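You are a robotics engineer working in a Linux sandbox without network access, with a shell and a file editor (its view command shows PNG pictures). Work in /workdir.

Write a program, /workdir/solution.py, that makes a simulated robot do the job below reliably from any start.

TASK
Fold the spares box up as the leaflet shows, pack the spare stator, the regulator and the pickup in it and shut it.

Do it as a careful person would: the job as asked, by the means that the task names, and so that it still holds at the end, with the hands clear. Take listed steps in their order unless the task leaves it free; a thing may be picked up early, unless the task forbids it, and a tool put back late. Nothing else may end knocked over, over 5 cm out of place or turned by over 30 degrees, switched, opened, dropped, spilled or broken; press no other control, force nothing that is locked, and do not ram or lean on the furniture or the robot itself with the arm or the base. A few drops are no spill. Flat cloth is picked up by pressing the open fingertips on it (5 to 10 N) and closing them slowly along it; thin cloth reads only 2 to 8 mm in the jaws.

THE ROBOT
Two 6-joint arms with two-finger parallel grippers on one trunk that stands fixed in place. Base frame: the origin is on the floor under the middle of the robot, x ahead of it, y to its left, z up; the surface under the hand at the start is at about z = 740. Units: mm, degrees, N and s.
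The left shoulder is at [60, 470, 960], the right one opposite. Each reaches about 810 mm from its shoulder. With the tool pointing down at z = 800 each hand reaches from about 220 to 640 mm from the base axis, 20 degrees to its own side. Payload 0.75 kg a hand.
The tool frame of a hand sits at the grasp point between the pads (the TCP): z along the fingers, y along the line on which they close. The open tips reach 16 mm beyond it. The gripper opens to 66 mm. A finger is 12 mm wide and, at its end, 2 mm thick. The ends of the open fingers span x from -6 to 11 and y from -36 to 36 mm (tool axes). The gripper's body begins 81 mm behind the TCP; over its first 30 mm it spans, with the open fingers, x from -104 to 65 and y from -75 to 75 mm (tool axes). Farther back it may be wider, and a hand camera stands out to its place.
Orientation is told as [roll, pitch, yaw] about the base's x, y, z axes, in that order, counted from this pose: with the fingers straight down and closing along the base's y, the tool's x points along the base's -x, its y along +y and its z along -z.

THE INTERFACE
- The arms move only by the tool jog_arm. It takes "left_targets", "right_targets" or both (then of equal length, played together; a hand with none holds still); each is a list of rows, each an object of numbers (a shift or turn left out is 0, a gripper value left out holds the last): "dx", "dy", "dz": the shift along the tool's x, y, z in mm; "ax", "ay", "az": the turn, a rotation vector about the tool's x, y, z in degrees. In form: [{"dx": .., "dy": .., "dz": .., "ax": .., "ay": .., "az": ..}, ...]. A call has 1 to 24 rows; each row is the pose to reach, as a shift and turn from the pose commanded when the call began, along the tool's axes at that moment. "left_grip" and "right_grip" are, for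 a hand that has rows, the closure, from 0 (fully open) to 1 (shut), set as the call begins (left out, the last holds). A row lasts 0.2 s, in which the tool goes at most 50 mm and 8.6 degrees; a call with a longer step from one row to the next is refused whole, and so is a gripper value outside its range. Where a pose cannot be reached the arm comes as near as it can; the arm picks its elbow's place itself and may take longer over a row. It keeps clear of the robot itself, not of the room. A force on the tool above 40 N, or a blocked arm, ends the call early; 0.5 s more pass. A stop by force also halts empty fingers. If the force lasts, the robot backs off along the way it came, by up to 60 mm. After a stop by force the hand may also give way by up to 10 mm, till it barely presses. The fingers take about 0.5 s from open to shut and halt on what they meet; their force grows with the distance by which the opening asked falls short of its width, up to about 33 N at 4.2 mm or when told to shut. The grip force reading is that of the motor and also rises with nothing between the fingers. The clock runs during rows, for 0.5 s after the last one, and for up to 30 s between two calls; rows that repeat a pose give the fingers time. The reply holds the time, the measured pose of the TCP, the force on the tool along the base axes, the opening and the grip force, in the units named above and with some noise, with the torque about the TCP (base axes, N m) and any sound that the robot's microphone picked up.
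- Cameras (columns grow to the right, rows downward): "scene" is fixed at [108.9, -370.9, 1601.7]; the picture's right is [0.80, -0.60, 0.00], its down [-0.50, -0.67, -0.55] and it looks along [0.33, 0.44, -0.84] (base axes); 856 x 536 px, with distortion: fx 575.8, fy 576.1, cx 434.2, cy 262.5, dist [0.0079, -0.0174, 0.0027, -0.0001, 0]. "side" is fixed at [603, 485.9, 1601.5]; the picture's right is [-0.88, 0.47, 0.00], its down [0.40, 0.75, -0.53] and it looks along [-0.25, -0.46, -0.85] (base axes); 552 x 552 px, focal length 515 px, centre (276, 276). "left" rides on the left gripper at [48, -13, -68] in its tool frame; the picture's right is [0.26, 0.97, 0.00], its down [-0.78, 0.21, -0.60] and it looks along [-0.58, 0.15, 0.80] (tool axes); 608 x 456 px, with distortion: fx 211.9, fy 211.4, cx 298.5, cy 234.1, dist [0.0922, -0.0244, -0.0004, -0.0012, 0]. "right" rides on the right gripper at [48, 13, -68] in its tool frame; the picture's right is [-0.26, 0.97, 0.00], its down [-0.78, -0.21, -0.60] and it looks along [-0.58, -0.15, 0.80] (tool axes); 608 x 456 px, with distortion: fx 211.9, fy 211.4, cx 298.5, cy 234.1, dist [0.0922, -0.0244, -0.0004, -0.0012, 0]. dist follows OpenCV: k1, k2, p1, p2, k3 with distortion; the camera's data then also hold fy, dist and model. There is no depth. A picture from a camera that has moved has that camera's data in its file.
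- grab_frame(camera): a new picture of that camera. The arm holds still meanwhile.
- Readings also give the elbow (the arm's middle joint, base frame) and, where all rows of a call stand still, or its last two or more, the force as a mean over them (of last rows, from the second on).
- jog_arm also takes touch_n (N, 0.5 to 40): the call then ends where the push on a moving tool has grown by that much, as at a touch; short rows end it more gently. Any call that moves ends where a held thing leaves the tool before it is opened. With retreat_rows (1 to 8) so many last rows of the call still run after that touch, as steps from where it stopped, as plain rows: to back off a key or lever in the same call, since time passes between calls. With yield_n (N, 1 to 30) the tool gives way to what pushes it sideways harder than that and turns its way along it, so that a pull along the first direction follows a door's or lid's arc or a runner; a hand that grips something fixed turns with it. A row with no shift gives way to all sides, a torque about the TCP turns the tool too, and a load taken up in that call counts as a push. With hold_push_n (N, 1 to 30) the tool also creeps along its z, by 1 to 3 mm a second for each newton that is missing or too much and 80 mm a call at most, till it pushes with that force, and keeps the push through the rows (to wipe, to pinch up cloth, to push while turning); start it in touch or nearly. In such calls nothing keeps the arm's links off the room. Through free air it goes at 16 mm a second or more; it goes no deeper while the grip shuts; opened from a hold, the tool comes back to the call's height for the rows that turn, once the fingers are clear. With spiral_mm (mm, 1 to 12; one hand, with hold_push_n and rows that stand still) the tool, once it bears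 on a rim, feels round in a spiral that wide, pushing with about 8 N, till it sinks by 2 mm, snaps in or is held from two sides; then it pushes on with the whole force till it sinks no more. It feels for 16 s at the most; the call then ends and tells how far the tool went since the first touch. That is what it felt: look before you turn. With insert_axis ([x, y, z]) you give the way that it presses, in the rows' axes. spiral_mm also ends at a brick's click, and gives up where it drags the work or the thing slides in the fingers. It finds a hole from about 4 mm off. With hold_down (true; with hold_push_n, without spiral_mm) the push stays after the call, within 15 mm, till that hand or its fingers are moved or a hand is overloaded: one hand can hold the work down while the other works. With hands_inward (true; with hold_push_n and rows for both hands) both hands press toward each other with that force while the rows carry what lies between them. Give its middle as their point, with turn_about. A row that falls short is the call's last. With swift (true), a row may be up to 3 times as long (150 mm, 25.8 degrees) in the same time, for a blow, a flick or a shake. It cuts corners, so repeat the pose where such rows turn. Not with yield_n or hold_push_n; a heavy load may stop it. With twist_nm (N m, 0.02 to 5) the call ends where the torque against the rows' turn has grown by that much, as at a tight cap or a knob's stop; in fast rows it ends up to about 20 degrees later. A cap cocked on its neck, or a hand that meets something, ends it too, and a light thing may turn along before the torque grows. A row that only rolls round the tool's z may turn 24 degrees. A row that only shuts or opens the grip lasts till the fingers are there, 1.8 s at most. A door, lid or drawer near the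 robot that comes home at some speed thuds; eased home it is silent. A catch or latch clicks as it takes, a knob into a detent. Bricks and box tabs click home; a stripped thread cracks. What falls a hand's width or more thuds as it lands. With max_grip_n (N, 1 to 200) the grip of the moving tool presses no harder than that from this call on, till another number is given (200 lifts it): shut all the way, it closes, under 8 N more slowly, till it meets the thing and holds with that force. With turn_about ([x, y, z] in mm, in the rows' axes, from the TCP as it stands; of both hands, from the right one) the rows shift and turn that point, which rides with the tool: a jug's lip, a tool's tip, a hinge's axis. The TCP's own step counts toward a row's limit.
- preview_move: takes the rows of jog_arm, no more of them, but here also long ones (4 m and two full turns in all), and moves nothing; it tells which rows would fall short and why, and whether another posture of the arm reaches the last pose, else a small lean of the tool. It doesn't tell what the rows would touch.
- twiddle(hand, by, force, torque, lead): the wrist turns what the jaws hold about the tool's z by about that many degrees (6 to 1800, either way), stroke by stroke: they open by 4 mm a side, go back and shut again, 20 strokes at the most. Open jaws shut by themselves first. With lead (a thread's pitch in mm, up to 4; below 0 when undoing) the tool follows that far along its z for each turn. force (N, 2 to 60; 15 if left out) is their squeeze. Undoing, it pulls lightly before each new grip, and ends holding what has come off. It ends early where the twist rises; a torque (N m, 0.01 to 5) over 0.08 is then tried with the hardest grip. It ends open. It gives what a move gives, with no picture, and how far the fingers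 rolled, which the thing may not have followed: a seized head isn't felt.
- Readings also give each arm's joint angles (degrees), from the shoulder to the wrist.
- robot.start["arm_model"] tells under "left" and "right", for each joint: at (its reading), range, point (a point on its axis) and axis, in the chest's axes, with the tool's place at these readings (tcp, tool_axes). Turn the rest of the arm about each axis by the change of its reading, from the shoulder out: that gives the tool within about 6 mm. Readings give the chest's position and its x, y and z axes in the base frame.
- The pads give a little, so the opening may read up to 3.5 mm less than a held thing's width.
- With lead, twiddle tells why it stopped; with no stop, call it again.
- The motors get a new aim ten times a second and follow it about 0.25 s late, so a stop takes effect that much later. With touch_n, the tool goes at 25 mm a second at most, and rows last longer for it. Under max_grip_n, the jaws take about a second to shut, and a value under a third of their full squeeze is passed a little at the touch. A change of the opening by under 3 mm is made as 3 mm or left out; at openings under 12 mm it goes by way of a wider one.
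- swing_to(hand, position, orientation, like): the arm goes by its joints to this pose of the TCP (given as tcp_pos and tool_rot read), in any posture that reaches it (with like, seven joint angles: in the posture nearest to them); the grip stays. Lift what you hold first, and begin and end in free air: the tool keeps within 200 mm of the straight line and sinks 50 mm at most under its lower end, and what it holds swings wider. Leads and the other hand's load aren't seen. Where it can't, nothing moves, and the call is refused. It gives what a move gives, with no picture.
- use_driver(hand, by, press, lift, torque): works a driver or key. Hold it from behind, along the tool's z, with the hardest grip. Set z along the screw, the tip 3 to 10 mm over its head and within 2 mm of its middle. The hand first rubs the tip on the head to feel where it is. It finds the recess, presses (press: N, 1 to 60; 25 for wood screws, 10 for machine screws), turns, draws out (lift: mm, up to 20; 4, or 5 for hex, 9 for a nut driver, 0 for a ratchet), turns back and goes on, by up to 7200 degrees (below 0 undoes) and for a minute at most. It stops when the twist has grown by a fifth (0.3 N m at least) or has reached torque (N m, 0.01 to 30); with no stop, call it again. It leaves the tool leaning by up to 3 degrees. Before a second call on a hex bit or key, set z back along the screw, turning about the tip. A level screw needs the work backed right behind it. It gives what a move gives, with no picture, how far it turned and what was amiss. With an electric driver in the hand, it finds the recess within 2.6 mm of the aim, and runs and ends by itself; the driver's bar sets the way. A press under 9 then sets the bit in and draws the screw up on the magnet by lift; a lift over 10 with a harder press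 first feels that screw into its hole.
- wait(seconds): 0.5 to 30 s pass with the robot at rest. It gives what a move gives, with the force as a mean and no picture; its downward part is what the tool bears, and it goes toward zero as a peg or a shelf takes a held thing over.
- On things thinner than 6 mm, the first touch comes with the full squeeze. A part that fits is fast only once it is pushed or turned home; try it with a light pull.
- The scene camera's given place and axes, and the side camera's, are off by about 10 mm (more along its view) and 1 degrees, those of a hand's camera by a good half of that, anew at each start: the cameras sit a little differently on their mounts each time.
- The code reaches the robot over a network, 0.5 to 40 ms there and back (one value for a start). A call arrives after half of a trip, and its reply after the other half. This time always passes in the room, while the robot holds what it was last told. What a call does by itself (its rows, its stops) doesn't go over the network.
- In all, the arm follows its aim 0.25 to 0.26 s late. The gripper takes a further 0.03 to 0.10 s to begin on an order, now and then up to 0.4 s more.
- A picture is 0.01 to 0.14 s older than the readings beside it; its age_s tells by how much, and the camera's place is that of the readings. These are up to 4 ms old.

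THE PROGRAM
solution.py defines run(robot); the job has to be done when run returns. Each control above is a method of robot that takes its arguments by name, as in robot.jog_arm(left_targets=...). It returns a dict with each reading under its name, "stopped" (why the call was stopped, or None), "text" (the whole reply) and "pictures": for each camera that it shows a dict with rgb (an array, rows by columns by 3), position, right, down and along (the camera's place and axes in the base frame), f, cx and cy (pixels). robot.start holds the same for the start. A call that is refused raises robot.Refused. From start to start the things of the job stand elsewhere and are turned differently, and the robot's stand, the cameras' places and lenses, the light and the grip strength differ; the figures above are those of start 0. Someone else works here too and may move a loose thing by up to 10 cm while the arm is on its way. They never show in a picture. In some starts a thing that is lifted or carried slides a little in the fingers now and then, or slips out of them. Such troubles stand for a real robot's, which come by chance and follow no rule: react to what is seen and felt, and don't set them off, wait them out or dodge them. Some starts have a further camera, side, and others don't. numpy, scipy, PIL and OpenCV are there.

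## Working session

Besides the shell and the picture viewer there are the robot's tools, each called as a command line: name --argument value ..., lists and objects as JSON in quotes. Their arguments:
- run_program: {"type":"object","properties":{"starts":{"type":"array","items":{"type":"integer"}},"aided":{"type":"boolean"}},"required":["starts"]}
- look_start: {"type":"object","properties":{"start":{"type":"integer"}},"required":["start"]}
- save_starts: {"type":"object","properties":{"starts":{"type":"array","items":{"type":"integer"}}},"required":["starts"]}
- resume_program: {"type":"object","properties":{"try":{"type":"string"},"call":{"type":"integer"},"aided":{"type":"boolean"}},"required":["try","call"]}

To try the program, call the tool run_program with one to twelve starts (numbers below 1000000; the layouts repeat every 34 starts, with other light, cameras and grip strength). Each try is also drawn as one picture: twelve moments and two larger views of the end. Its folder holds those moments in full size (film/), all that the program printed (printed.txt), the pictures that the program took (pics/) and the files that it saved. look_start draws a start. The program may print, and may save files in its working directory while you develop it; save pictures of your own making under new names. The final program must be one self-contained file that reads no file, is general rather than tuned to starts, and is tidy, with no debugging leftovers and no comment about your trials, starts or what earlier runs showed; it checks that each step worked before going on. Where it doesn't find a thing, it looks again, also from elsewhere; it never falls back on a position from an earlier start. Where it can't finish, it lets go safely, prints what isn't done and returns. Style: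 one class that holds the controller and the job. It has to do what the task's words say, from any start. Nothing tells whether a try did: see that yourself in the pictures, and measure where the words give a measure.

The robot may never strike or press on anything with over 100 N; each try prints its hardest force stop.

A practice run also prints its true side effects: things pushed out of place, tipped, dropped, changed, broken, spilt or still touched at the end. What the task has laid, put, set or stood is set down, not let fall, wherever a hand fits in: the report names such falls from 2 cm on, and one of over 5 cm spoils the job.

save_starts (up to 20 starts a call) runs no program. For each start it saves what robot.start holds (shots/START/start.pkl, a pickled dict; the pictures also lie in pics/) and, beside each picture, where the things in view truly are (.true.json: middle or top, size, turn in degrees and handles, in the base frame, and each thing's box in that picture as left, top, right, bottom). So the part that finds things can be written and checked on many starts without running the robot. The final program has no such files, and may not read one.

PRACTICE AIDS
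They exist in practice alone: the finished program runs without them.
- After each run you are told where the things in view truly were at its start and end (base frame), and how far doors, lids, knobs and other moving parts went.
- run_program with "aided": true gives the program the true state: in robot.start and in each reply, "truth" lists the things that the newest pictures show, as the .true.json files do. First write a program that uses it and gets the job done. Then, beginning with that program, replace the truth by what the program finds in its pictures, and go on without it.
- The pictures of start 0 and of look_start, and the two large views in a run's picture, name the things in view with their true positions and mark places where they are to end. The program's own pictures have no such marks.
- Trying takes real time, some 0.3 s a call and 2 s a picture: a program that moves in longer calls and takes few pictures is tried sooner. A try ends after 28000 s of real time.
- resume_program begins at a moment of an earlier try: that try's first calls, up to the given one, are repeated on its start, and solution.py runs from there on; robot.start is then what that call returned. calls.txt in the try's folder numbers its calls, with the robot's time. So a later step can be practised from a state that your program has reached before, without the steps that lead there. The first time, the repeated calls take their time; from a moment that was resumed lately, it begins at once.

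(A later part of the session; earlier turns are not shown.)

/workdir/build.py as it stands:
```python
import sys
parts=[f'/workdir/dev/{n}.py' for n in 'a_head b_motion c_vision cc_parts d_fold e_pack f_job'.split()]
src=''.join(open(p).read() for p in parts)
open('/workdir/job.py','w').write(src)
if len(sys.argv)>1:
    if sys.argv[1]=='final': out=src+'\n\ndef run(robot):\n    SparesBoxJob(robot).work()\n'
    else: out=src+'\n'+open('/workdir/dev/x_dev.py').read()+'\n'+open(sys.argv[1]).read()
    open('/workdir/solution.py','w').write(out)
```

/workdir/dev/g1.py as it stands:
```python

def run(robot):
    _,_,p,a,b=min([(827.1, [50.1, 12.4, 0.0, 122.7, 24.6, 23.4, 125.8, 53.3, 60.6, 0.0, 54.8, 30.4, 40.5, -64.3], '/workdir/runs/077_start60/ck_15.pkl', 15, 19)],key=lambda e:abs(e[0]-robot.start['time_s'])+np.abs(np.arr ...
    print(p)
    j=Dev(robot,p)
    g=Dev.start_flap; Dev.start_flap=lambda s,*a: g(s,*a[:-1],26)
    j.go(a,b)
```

View /workdir/runs/084_start221/film.png

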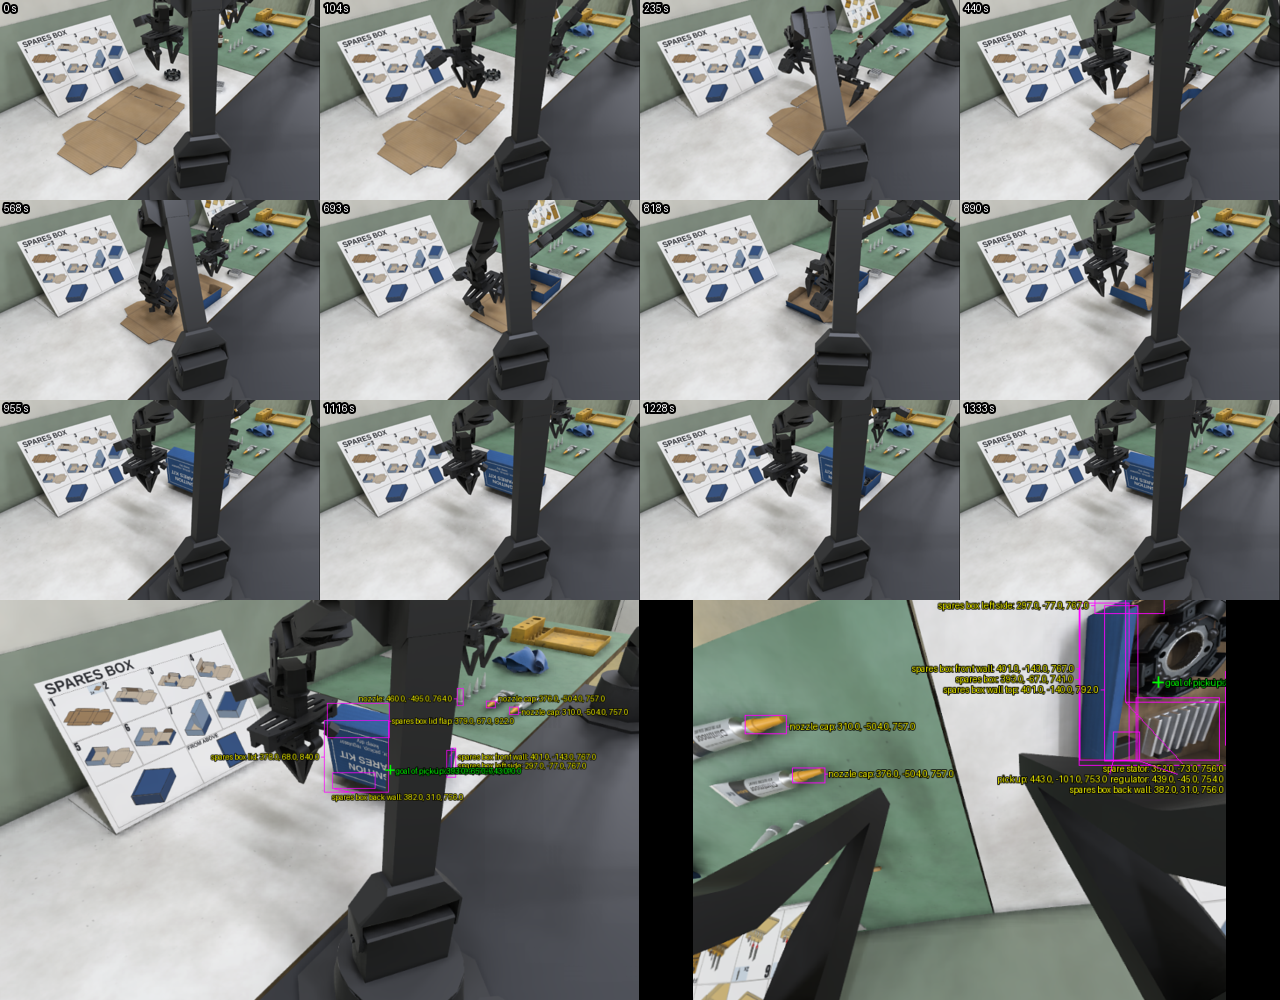

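```bash
cd /workdir; cp solution.py old/final_084.py; ls runs/084_start221 | head; ls runs/084_start221/pics | tail -40 | tr '\n' ' '; sed -n 745,800p runs/084_start221/calls.txt | cut -c1-150; cat dev/d_fold.py
```

```text
calls.txt
film
film.png
pics
printed.txt
solution.py
876_side.json 876_side.png 885_right.json 885_right.png 891_right.json 891_right.png 906_left.json 906_left.png 907_right.json 907_right.png 908_scene.json 908_scene.png 909_side.json 909_side.png 915_right.json 915_right.png 916_scene.json 916_scene.png 924_left.json 924_left.png 925_right.json 925_right.png 926_scene.json 926_scene.png 927_side.json 927_side.png 932_right.json 932_right.png 947_left.json 947_left.png 948_right.json 948_right.png 949_scene.json 949_scene.png 950_side.json 950_side.png 954_right.json 954_right.png 961_right.json 961_right.png 745 1061.9 s jog_arm
746 1063.1 s jog_arm
747 1063.8 s jog_arm
748 1064.6 s jog_arm
749 1065.3 s jog_arm
750 1066.1 s jog_arm
751 1067.0 s jog_arm
752 1067.8 s swing_to
753 1069.5 s jog_arm
754 1070.5 s jog_arm
755 1071.2 s swing_to
756 1074.8 s jog_arm
757 1074.8 s grab_frame
758 1074.9 s grab_frame
759 1075.0 s grab_frame
760 1075.2 s grab_frame
761 1079.0 s jog_arm
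762 1084.5 s jog_arm
763 1085.5 s jog_arm
764 1089.2 s jog_arm
765 1090.2 s jog_arm
766 1090.2 s grab_frame
767 1091.7 s jog_arm
768 1092.5 s jog_arm
769 1093.3 s jog_arm
770 1094.0 s jog_arm
771 1095.8 s jog_arm
772 1096.9 s jog_arm
773 1097.7 s jog_arm
774 1098.4 s jog_arm
775 1099.2 s jog_arm
776 1100.9 s jog_arm
777 1102.1 s jog_arm
778 1102.8 s jog_arm
779 1103.6 s jog_arm
780 1104.4 s jog_arm
781 1105.1 s jog_arm
782 1105.9 s jog_arm
783 1107.6 s jog_arm
784 1108.8 s jog_arm
785 1109.5 s swing_to
786 1111.3 s jog_arm
787 1112.1 s swing_to
788 1115.8 s jog_arm
789 1115.9 s grab_frame
790 1116.0 s grab_frame
791 1116.0 s grab_frame
792 1116.2 s grab_frame
793 1120.4 s jog_arm
794 1123.5 s jog_arm
795 1124.3 s jog_arm
796 1124.3 s grab_frame
797 1124.4 s grab_frame
798 1126.8 s jog_arm
799 1127.8 s jog_arm
800 1128.9 s jog_arm

    # ------------------------------------------------------------------ handling the card

    FLANK = np.array([0, 0.29, 0.96])  # up the side of fingers that come from behind the box

    def angle(self, crease):
        return self.state[self.slot[crease]]

    def other(self, hand):
        return self.HANDS[hand == "left"]

    def place(self):
        """The box's x, y and yaw on the table."""
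        return self.state[self.slot["place"]]

    def measure(self, views, creases, shifted):
        """Fits the box's place, and some creases within their ranges of angles. Tells whether the views agree."""
        before = self.state.copy(), self.cov.copy()
        self.loosen(self.slot["place"], shifted)
        for crease in list(creases) * min(len(creases), 2):
            angles = np.arange(creases[crease][0], creases[crease][1] + 1, 3.0)
            scores = self.scan(views, self.varied(self.slot[crease], angles))
            self.state[self.slot[crease]] = angles[np.argmax(scores - 0.003 * np.abs(angles - self.angle(crease)))]
            self.loosen(self.slot[crease], 4)
        result = self.fit(views, (20, 12, 8, 5, 3, 2, 1.5))
        agreed = result["share"] > 0.27 and result["count"] > 40
        self.state, self.cov = (result["state"], result["cov"]) if agreed else before
        return agreed

    def guess_creases(self, views, creases):
        """Sets some creases to the combination of angles that suits the views best."""
        if creases:
            slots = [self.slot[crease] for crease in creases]
            ranges = [np.linspace(*limits, round(100 ** (1 / max(2, len(creases))))) for limits in creases.values()]
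            states = self.varied(slots, [self.state[slots], *itertools.product(*ranges)])
            self.state = states[np.argmax(self.scan(views, states))]

    def search(self, views, creases):
        """Finds the box in some views wherever it now is. Tells whether they agree."""
        before = self.state.copy(), self.cov.copy()
        yaws = self.place()[2] + np.arange(-45, 46, 3.0)
        for _ in range(2):
            self.guess_creases(views, creases)
            self.state[self.slot["place"]] = self.search_box(views, yaws)
        self.guess_creases(views, creases)
        if self.measure(views, creases, (15, 15, 6)) and self.measure(views, creases, (4, 4, 2)):
            return True
        self.state, self.cov = before
        return False

    def look(self, creases=None, cameras=None, shifted=(4, 4, 2), anywhere=False):
        """Measures the box, with the other cameras too if the given ones don't suffice."""
        views, every = {}, (*self.HANDS, *self.fixed_cameras)
        for group in dict.fromkeys((cameras or every, every)):
            views.update({camera: self.grab(camera) for camera in group if camera not in views})
            if self.measure(list(views.values()), creases or {}, shifted):
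                return
        if not (anywhere and self.search(list(views.values()), {})):
            raise self.Setback("the box isn't seen where it was")

    def relocate(self):
        """With the hands free, finds the box wherever it now is."""
        for hand in (None, *self.HANDS):
            if hand:
                self.travel({hand: (np.array([350.0, 90 if hand == "left" else -130, 990]), self.aimed(hand)[1])})
            views = [self.grab(camera) for camera in (*self.HANDS, *self.fixed_cameras)]
            if hand:
                self.park(hand)
            if self.search(views, self.loose):
                return
        raise self.Setback("the box isn't to be seen")

    def touch_down(self, hand, point, R, side=0.0, within=1.5):
        """Sets a fingertip down on a point of the box frame. Returns the height at which it reads there."""
        corner = max(-(R @ (x, 2 * np.sign(side), 0))[2] for x in (-9, 8))
        point = np.array(point, float) + (0, 0, corner)
        self.move({hand: [self.at(point + (0, 0, 9), R, side)]}, free=True)
        self.settle(hand, within=within)
        for depth in (-1, 3, 7):
            self.move({hand: [self.at(point - (0, 0, depth), R, side)]}, step=4, push={hand: (0, 0, -3)})
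            if self.effort(hand)[2] < -2:
                self.aim[hand] = self.joints(hand)
                return self.tip(hand, side)[2]
        raise self.Setback("the fingertip met nothing")

    def bear(self, hand, down, across=(0, 0)):
        """Sets the force with which a hand presses where it stands, across being in the box frame."""
        (p, R), aimed = self.pose(hand), self.aimed(hand)[1]
        pose = p + self.TIP * (R[:, 2] - aimed[:, 2]), aimed
        self.move({hand: [pose] * 2}, push={hand: self.force((*across, -down))})
        lack = down + self.FRICTION - self.reading[hand + "_contact_force"][2]
        if abs(lack) > 4:
            self.move({hand: [pose] * 2}, push={hand: self.force((*across, -down - np.clip(lack, -6, 10)))})

    def hold(self, hand, u, v, tilt=28.0, narrow=False, turned=0.0, alone=True):
        """Presses the card onto the table with both fingertips, set apart across the box or else together."""
        way, turn = 1 if hand == "right" else -1, self.turn([0, 0, turned])
        if self.holds.get(hand) == (u, v, turned) and np.linalg.norm((self.tip(hand) - turn @ (u, v, 0))[:2]) < 12:
            return
        R = turn @ self.tool(0 if narrow else 90 * way, tilt, 90 * way)
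        if alone:
            self.park(self.other(hand))
        self.rise(hand, 90)
        self.approach(hand, self.at(turn @ (u, v, 80), R))
        self.grip(hand, 0 if narrow else 66)
        self.look(cameras=(hand, "scene"))
        self.touch_down(hand, turn @ (u, v, self.CARD), R, within=5)
        self.bear(hand, 10)
        self.holds[hand] = u, v, turned

    def drag(self, goal):
        """Slides the box under the hands that hold it down, toward an x, y and yaw on the table."""
        def fingertips():
            ends = [p + side * R[:, 1] for p, R in map(self.pose, self.holds) for side in (-33, 33)]
            return np.array(ends) @ (1, 1j, 0)

        def carried(pose, place):
            turn = self.turn([0, 0, place[2] - start[2]])
            return np.r_[place[:2], 0] + turn @ (pose[0] - np.r_[start[:2], 0]), turn @ pose[1]

        for hand in self.holds:
            self.bear(hand, 10)
        poses, before = {hand: self.pose(hand) for hand in self.holds}, fingertips()
        start, aim = self.place(), np.array(goal, float)
        for _ in range(2):
            miss = goal - self.place()
            if np.linalg.norm(miss[:2]) < 4 and abs(miss[2]) < 1.5:
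                break
            places = np.linspace(aim - miss, aim, int(abs(miss[2]) / 10) + 2)[1:]
            paths = {hand: [carried(pose, place) for place in places] for hand, pose in poses.items()}
            ways = {hand: (path[-1][0] - self.pose(hand)[0])[:2] for hand, path in paths.items()}
            self.move(paths, push={h: (*(4.5 * way / max(np.linalg.norm(way), 5)), -10) for h, way in ways.items()})
            after = fingertips()
            turned = np.angle(np.vdot(before - before.mean(), after - after.mean()))
            middle = after.mean() + np.exp(1j * turned) * (complex(*start[:2]) - before.mean())
            self.state[self.slot["place"]] = middle.real, middle.imag, start[2] + np.degrees(turned)
            aim += np.clip(goal - self.place(), (-10, -10, -5), (10, 10, 5))
        for hand in self.holds:
            self.bear(hand, 10)
        self.look(shifted=(10, 10, 8), anywhere=True)

    def flap_frame(self, hinge, outward):
        """For a flap: a function from (distance, lift, angle) to the box frame, and its outward direction."""
        out = self.turn([0, 0, outward])[:, 0]

        def point(distance, lift, angle):
            c, s = np.cos(np.radians(angle)), np.sin(np.radians(angle))
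            return np.r_[hinge, 1.5] + (distance * c - lift * s) * out + (0, 0, distance * s + lift * c)

        return point, out

    def start_flap(self, hand, hinge, outward, length, R, force=10.0, top=40.0):
        """Presses a fingertip against the edge of a flat flap and lifts it, so that it stays ajar."""
        point, out = self.flap_frame(hinge, outward)
        side = 33.0 * np.sign(R[:, 1] @ out)
        landing = point(length + 5, -1.5, 0)
        above = landing + (0, 0, 52) - 70 * (R[:, 2] @ out) * out
        self.approach(hand, self.at(above, R, side))
        self.grip(hand, 66)
        self.look(cameras=self.HANDS)
        table = self.touch_down(hand, landing, R, side)
        if table > 9:
            raise self.Setback("the fingertip came down on the card")
        bias = self.bias[hand] = np.array([0, 0, table])
        edge = self.at(point(length, -1.5, 0) + bias, R, side)
        self.move({hand: [edge] * 2}, step=3, push={hand: self.force(-force * out + (0, 0, -3))})
        if self.tip(hand, side)[2] > table + 0.6:
            pushes = [self.force(-a * out + (0, 0, -b)) for a, b in [(4, 8)] * 3 + [(force, 5)] * 2]
            self.move({hand: [edge] * 5}, push={hand: np.array(pushes)})
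        self.move({hand: [edge] * 2}, push={hand: self.force(-force * out + (0, 0, -0.5))})
        angles = np.degrees(np.r_[0.3:3:0.5, 3:9:1.0, 9:np.radians(top) * length:max(2.5, length / 30)] / length)
        pushes = [self.force(point(-force, min(a / 2, 140 / length), a) - point(0, 0, a)) for a in angles]
        self.move({hand: [self.at(point(length, -1.5, a) + bias, R, side) for a in angles]}, step=50,
                  push={hand: np.array(pushes)})
        self.move({hand: [self.at(point(length + 8, 0, top) + (0, 0, 15), R, side),
                          self.at(landing + (0, 0, max(50, point(length, 0, top)[2])), R, side)]})

    def raise_flap(self, hand, hinge, outward, length, R, ajar, over, lean=0.0):
        """Gets a fingertip under a flap that stands ajar and folds it over to the given angle."""
        point, out = self.flap_frame(hinge, outward)
        sign, bias = np.sign(R[:, 1] @ out), self.bias[hand]
        under = min(14.0, point(length, -1.5, ajar)[2] - 1)

        def pose(a, half=12.0):
            axes = self.turn(np.cross((0, 0, 1), out) * np.interp(a, (50, 125), (0, lean))) @ R
            if a > 90:
                spot = point(length - np.interp(a, (100, 135), (16, 11)), -2, a)
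            else:
                spot = point(length, -1.5, a) + np.interp(a, (45, 80), (under, 16)) * R[:, 2] / -R[2, 2]
            return self.at(spot + bias, axes, sign * half)

        def push(a, force=4.5):
            if a < 80:
                return self.force(-np.interp(a, (45, 75), (6, force)) * out + (0, 0, np.interp(a, (20, 70), (3, 0))))
            across = min(force, 2 + 0.6 * force) * np.sin(np.radians(a))
            return self.force(-across * out + (0, 0, force * np.cos(np.radians(a))))

        start = pose(ajar, 33)
        self.approach(hand, (start[0] + self.force(10 * out), start[1]))
        self.grip(hand, 66)
        self.settle(hand)
        self.move({hand: [start] * 2}, step=3, push={hand: self.force(-5 * out)})
        angles = np.r_[np.arange(ajar, 75, 5), max(ajar, 78)]
        self.move({hand: [pose(a, 33) for a in angles]}, step=50, push={hand: np.array([push(a) for a in angles])})
        angles = np.r_[np.arange(114, over, 7), over]
        self.move({hand: [pose(a) for a in angles]}, step=50, push={hand: np.array([push(a) for a in angles])},
                  **{hand + "_grip": 1 - 24 / 66})
        for force in range(8, 21, 3):
            arm = self.tip(hand, sign * 12) - bias - point(0, 0, 0)
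            reached = np.degrees(np.arctan2(arm[2], arm @ out)) + 3
            if reached > over - 1:
                break
            self.move({hand: [pose(over)] * 2}, push={hand: push(over, force)})
        back = over - 72
        self.move({hand: [pose(a) for a in np.linspace(over, back, 9)]}, step=12)
        p, axes = self.aimed(hand)
        self.move({hand: [(p + self.force(7 * out + (0, 0, 10)), axes), (p + self.force(7 * out + (0, 0, 35)), axes)]})

    def panel_point(self, panel, point, **angles):
        """Where a point of the flat blank is in the box frame, with some creases at other angles."""
        state = self.state.copy()
        for crease, angle in angles.items():
            state[self.slot[crease]] = angle
        (p, R), (origin, axes) = self.panel_frames(state)[panel], self.level_frame()
        return axes.T @ (p + R @ np.r_[point, self.CARD / 2] - origin)

    def fold_ear(self, hand, ear, over):
        """Takes an ear by its upper edge and swings it in."""
        s, end = 1 if ear[-1] == "+" else -1, 1 if ear.startswith("back") else -1
        side, spot = "side" + ear[-1], (134 * s, 115 * end)

        def pose(angle, lean, above=0.0):
            point = self.panel_point(ear, spot, **{ear: angle, side: lean})
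            yaw = np.clip(s * end * (angle - 90) + self.place()[2], -103, 103) - self.place()[2]
            return self.at(point + (0, 0, above), self.tool(yaw))

        start, lean = self.angle(ear), self.angle(side)
        self.grip(hand, 36)
        self.approach(hand, pose(start, lean, 50))
        self.look({ear: (start - 15, start + 15), side: (lean - 12, lean + 12)}, self.HANDS)
        start, lean = self.angle(ear), self.angle(side)
        self.move({hand: [pose(start, lean)]}, free=True)
        self.settle(hand, within=2)
        self.grip(hand, 0)
        while over > 150 and self.inverse(hand, pose(over, 83))[1] < 1:
            over -= 3
        self.move({hand: [pose(a, 83) for a in np.linspace(start, over, 24)]}, step=20)
        self.move({hand: [pose(a, 83) for a in np.linspace(over, over - 75, 8)]}, step=20)
        self.grip(hand, 36)
        self.move({hand: [pose(over - 75, 83, 50)]}, step=20)
        self.state[self.slot[ear]] = over - 80

    def shift(self, hand, goal):
        """Drags the box, which the hand holds down, to the goal. One hand can turn it only a little."""
        steer = 9 if abs(self.holds[hand][1]) < 100 else 2
        beyond = np.zeros(3)
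        for slack in (1.2, 1.4, 1.7, 2, 2.4):
            miss = goal - self.place()
            if np.linalg.norm(miss[:2]) < 10 * slack and (abs(miss[2]) < 5 * slack or steer < 5):
                return
            self.park(self.other(hand))
            self.drag(self.place() + np.clip(miss + beyond, (-300, -300, -steer), (300, 300, steer)))
            beyond = np.clip(goal - self.place(), (-8, -8, -4), (8, 8, 4)) * 0.7
        raise self.Setback("the box doesn't follow the hand")

    def bring_near(self, goal, reach, turn):
        """Brings the box within that reach and turn of the goal. To turn it, each hand sets a fingertip on it."""
        for _ in range(9):
            miss = goal - self.place()
            distance, askew = np.linalg.norm(miss[:2]), abs(miss[2]) > turn
            if distance > (85 if askew else reach):
                v, tilt = (18, 15) if self.angle("side+") > 45 else (45, 0)
                self.hold("left", 0, v, tilt, turned=180 * (abs(miss[2]) > 90))
                self.shift("left", goal - askew * np.r_[55 * miss[:2] / distance, miss[2]])
            elif askew:
                stroke = np.clip(miss[2], -46, 46)
                for hand, v in ("left", 112), ("right", -112):
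                    self.hold(hand, 0, v, 20, narrow=True, turned=miss[2] - stroke / 2, alone=v > 0)
                self.drag(goal if stroke == miss[2] else self.place() + (0, 0, stroke))
            else:
                return
        raise self.Setback("the box doesn't follow the hands")

    def tow(self, goal):
        """Takes the box by its front wall and slides it to an x, y and yaw on the table."""
        for slack in (1.2, 1.2, 1.6, 2):
            miss = goal - self.place()
            if np.linalg.norm(miss[:2]) < 10 * slack and abs(miss[2]) < 4 * slack:
                return
            self.park("left")
            self.rise("right", 90)
            self.grip("right", 36)
            self.approach("right", self.at((0, -73, 80), self.tool(0)))
            self.look(cameras=("right", "scene"))
            self.move({"right": [self.at((0, -73, 34), self.tool(0))]}, free=True)
            self.grip("right", 0)
            if self.reading["right_width"] < 4:
                raise self.Setback("the jaws missed the front wall")
            self.state[self.slot["place"]] = goal
            self.move({"right": [self.at((0, -73, 34), self.tool(0))]}, free=True)
            self.settle("right", within=3)
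            self.grip("right", 36)
            self.rise("right", 90)
            self.look(shifted=(10, 10, 8), anywhere=True)
        raise self.Setback("the box doesn't follow the hand")

    def over_front(self, v, z, tilt, side=21.5):
        """The pose in which the fingers come from ahead of the box, the one at y = side being at v and z."""
        return self.at((0, v, z), self.tool(0, tilt, 90), side)

    def raise_front(self, hand):
        """Pushes the front wall upright and tips the inner wall over, ending with a finger on each."""
        pose, nudge = self.over_front, {hand: self.force((0, 2.5, 0))}
        if self.angle("top") + self.angle("inner") > 35:
            self.grip(hand, 43)
            self.approach(hand, pose(-135, 62, 45))
            self.move({hand: [pose(-52, 70, 45)]}, step=6, push=nudge)
            return
        _, v, z = self.panel_point("inner", (0, -183))
        self.approach(hand, pose(v - 30, z + 20, 36, 0))
        self.grip(hand, 0)
        self.move({hand: [pose(v - 14, z - 16, 36, 0)]}, free=True)
        self.move({hand: [pose(v + 2, z - 16, 36, 0)] * 2}, step=4, push=nudge)
        angles = np.linspace(np.arctan2(z - 16, -79 - v), np.pi / 2, 20)[1:]
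        radii = np.interp(angles, (0.6, 1.4), (np.hypot(z - 16, -79 - v) - 2, 82))
        self.move({hand: [pose(-79 - r * np.cos(a), r * np.sin(a), 38, 0) for a, r in zip(angles, radii)]}, push=nudge)
        self.move({hand: [pose(-79, 84, 40)]}, step=7, push=nudge, **{hand + "_grip": 1 - 43 / 66})
        self.arc(hand, 8, 40, -75, (0, 3, -1))

    def arc(self, hand, first, last, hinge, push):
        """Leads the inner finger round the front wall's upper edge. Tells whether the card gave way."""
        angles = np.radians(np.linspace(first, last, int(abs(last - first) / 8) + 1))
        poses = [self.over_front(hinge + 34 * np.sin(a), 53 + 32 * np.cos(a), np.interp(a, (0.3, 1.3), (40, 25)))
                 for a in angles]
        self.move({hand: poses}, step=50, push={hand: self.force(push)})
        return self.miss(hand)[2] > -9

    def roll_front(self, hand):
        """Rolls the inner wall down over the ears, while the outer finger keeps the front wall up."""
        for hinge in (-76, -72, -79):
            self.arc(hand, 56, 72, hinge, (0, 0, -2))
            if self.arc(hand, 80, 112, hinge, (0, 0, -3)) and self.arc(hand, 120, 128, hinge + 1, (0, -2, -4)):
                self.move({hand: [self.over_front(hinge + 27, 24, 12), self.over_front(-50, 16, 0)]}, step=4,
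                          push={hand: self.force((0, -1, 0))})
                return
            self.arc(hand, 96, 48, hinge, (0, 0, 0))
        raise self.Setback("the inner wall doesn't pass the ears")

    def lock_front(self, hand):
        """Pinches the rolled wall and rocks it till both of its tabs have clicked into the floor."""
        self.grip(hand, 0)
        for k, tilt in enumerate((8, 14, 2, -5) + (8, -5) * 3 + (14, -7) * 3):
            if self.clicks >= 2 and k % 2 == 0:
                break
            self.move({hand: [self.at((0, -70, 18), self.tool(0, tilt, 90))] * 2}, step=4)
        self.move({hand: [self.at((0, -71, 18), self.tool(0))]}, step=4)
        self.grip(hand, 36)
        self.rise(hand, 90)

    def behind(self, point):
        """The pose in which the shut fingers come from behind the box to a point of its frame."""
        return self.at(point, self.tool(0, 40, -90), -2)

    def lift_lid(self, hand, upright):
        """Lifts the lid, which stands ajar, on the shut fingers: till upright, or else part way and down again."""
        lid, bias = self.flap_frame((0, 127.7), 90)[0], self.bias[hand]
        angles = np.arange(min(self.angle("back") + self.angle("lid"), 70), 73, 5)
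        path = [lid(143, 0, a) - min(22, lid(143, 0, a)[2] - 4) * self.FLANK for a in angles]
        start = path[0] + (0, 27, 0)
        path += [lid(121, 0, a) for a in (80, 90, 100)] if upright else [*path[::-1], start]
        self.grip(hand, 0)
        self.approach(hand, self.behind(start + bias))
        self.move({hand: [self.behind(point + bias) for point in path]}, step=15, push={hand: self.force((0, -1, 0))})

    def raise_back(self, hand):
        """Lifts the lid out of the way and pushes the back wall upright."""
        wall, bias = self.flap_frame((0, 76.8), 90)[0], self.bias[hand]
        self.lift_lid(hand, upright=True)
        self.move({hand: [self.behind(point + bias) for point in ((0, 121, 45), (0, 133, 22), (0, 136, 7))]}, step=12)
        angles = np.r_[6, 8:89:5]
        path = [wall(52, -1.5, a) - np.interp(a, (20, 75), (0, 10)) * self.FLANK for a in angles]
        pushes = [(0, -np.interp(a, (25, 55), (5, 1.5)), np.interp(a, (25, 55), (1.5, 0))) for a in angles]
        self.move({hand: [self.behind(point + bias) for point in path]}, step=50, push={hand: self.force(pushes)})
        self.move({hand: [self.behind(point) for point in ((0, 125, 38), (0, 200, 60))]}, step=12)
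```

```bash
cd /workdir; python3 build.py dev/g0.py; cat dev/g0.py sm.sh tr.sh rm.sh
```

```text
FILM=(); CAMS=('left',); PATIENCE=4
def run(robot):
    Dev(robot).go()
#!/bin/bash
# sm.sh RUNPREFIX : one summary line a run, plus troubles
for d in runs/$1*; do echo "$d $(grep -c . $d/calls.txt) calls; $(grep 'L shut' $d/trace.txt 2>/dev/null | tail -1 | grep -o 'back=.*')"; grep -E "Trying|GAVE|Not done|Error" $d/printed.txt | cut -c1-140 | sed 's/^/     /'; grep -E '^[0-9]+ +! ' $d/trace.txt 2>/dev/null | grep -E "': (-[0-9]+|0)" | sed -E 's/ +/ /g' | cut -c1-120 | head -4; done
#!/bin/bash
# tr.sh RUN [step] : without step only the looks and warnings
f=$( [ -d runs/$1 ] && echo runs/$1 || ls -d runs/$1*|tail -1)/trace.txt
if [ -z "$2" ]; then grep -vE '^[0-9]+    [a-z_]+:' $f; else awk -v k=$2 '$2=="====="{p=($3==k)} p' $f; fi | sed -E 's/<(attempt|go):[0-9]+//; s/ +/ /g; s/\[ /[/g; s/\.0\b//g; s/\. / /g; s/\.\]/]/g' | cut -c1-${W:-170}
#!/bin/bash
# rm.sh "RUN:first:last ..." [globals] [extra] : one resume program for several moments
python3 - "$1" "${2:-}" "${3:-pass}" <<'P'
import sys,pickle
L=[]
for w in sys.argv[1].split():
    r,a,b=w.split(':'); p=f'/workdir/runs/{r}/ck_{a}.pkl'; d=pickle.load(open(p,'rb'))
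    L.append((d['job']['reading']['time_s'],d['job']['reading']['left_joint angles']+d['job']['reading']['right_joint angles'],p,int(a),int(b))); print(r,d['n'])
open('dev/g1.py','w').write(f'''{sys.argv[2]}
def run(robot):
    _,_,p,a,b=min({L!r},key=lambda e:abs(e[0]-robot.start['time_s'])+np.abs(np.array(e[1])-(list(robot.start['left_joint angles'])+list(robot.start['right_joint angles']))).sum())
    print(p)
    j=Dev(robot,p)
    {sys.argv[3]}
    j.go(a,b)
''')
P
python3 build.py dev/g1.py
```

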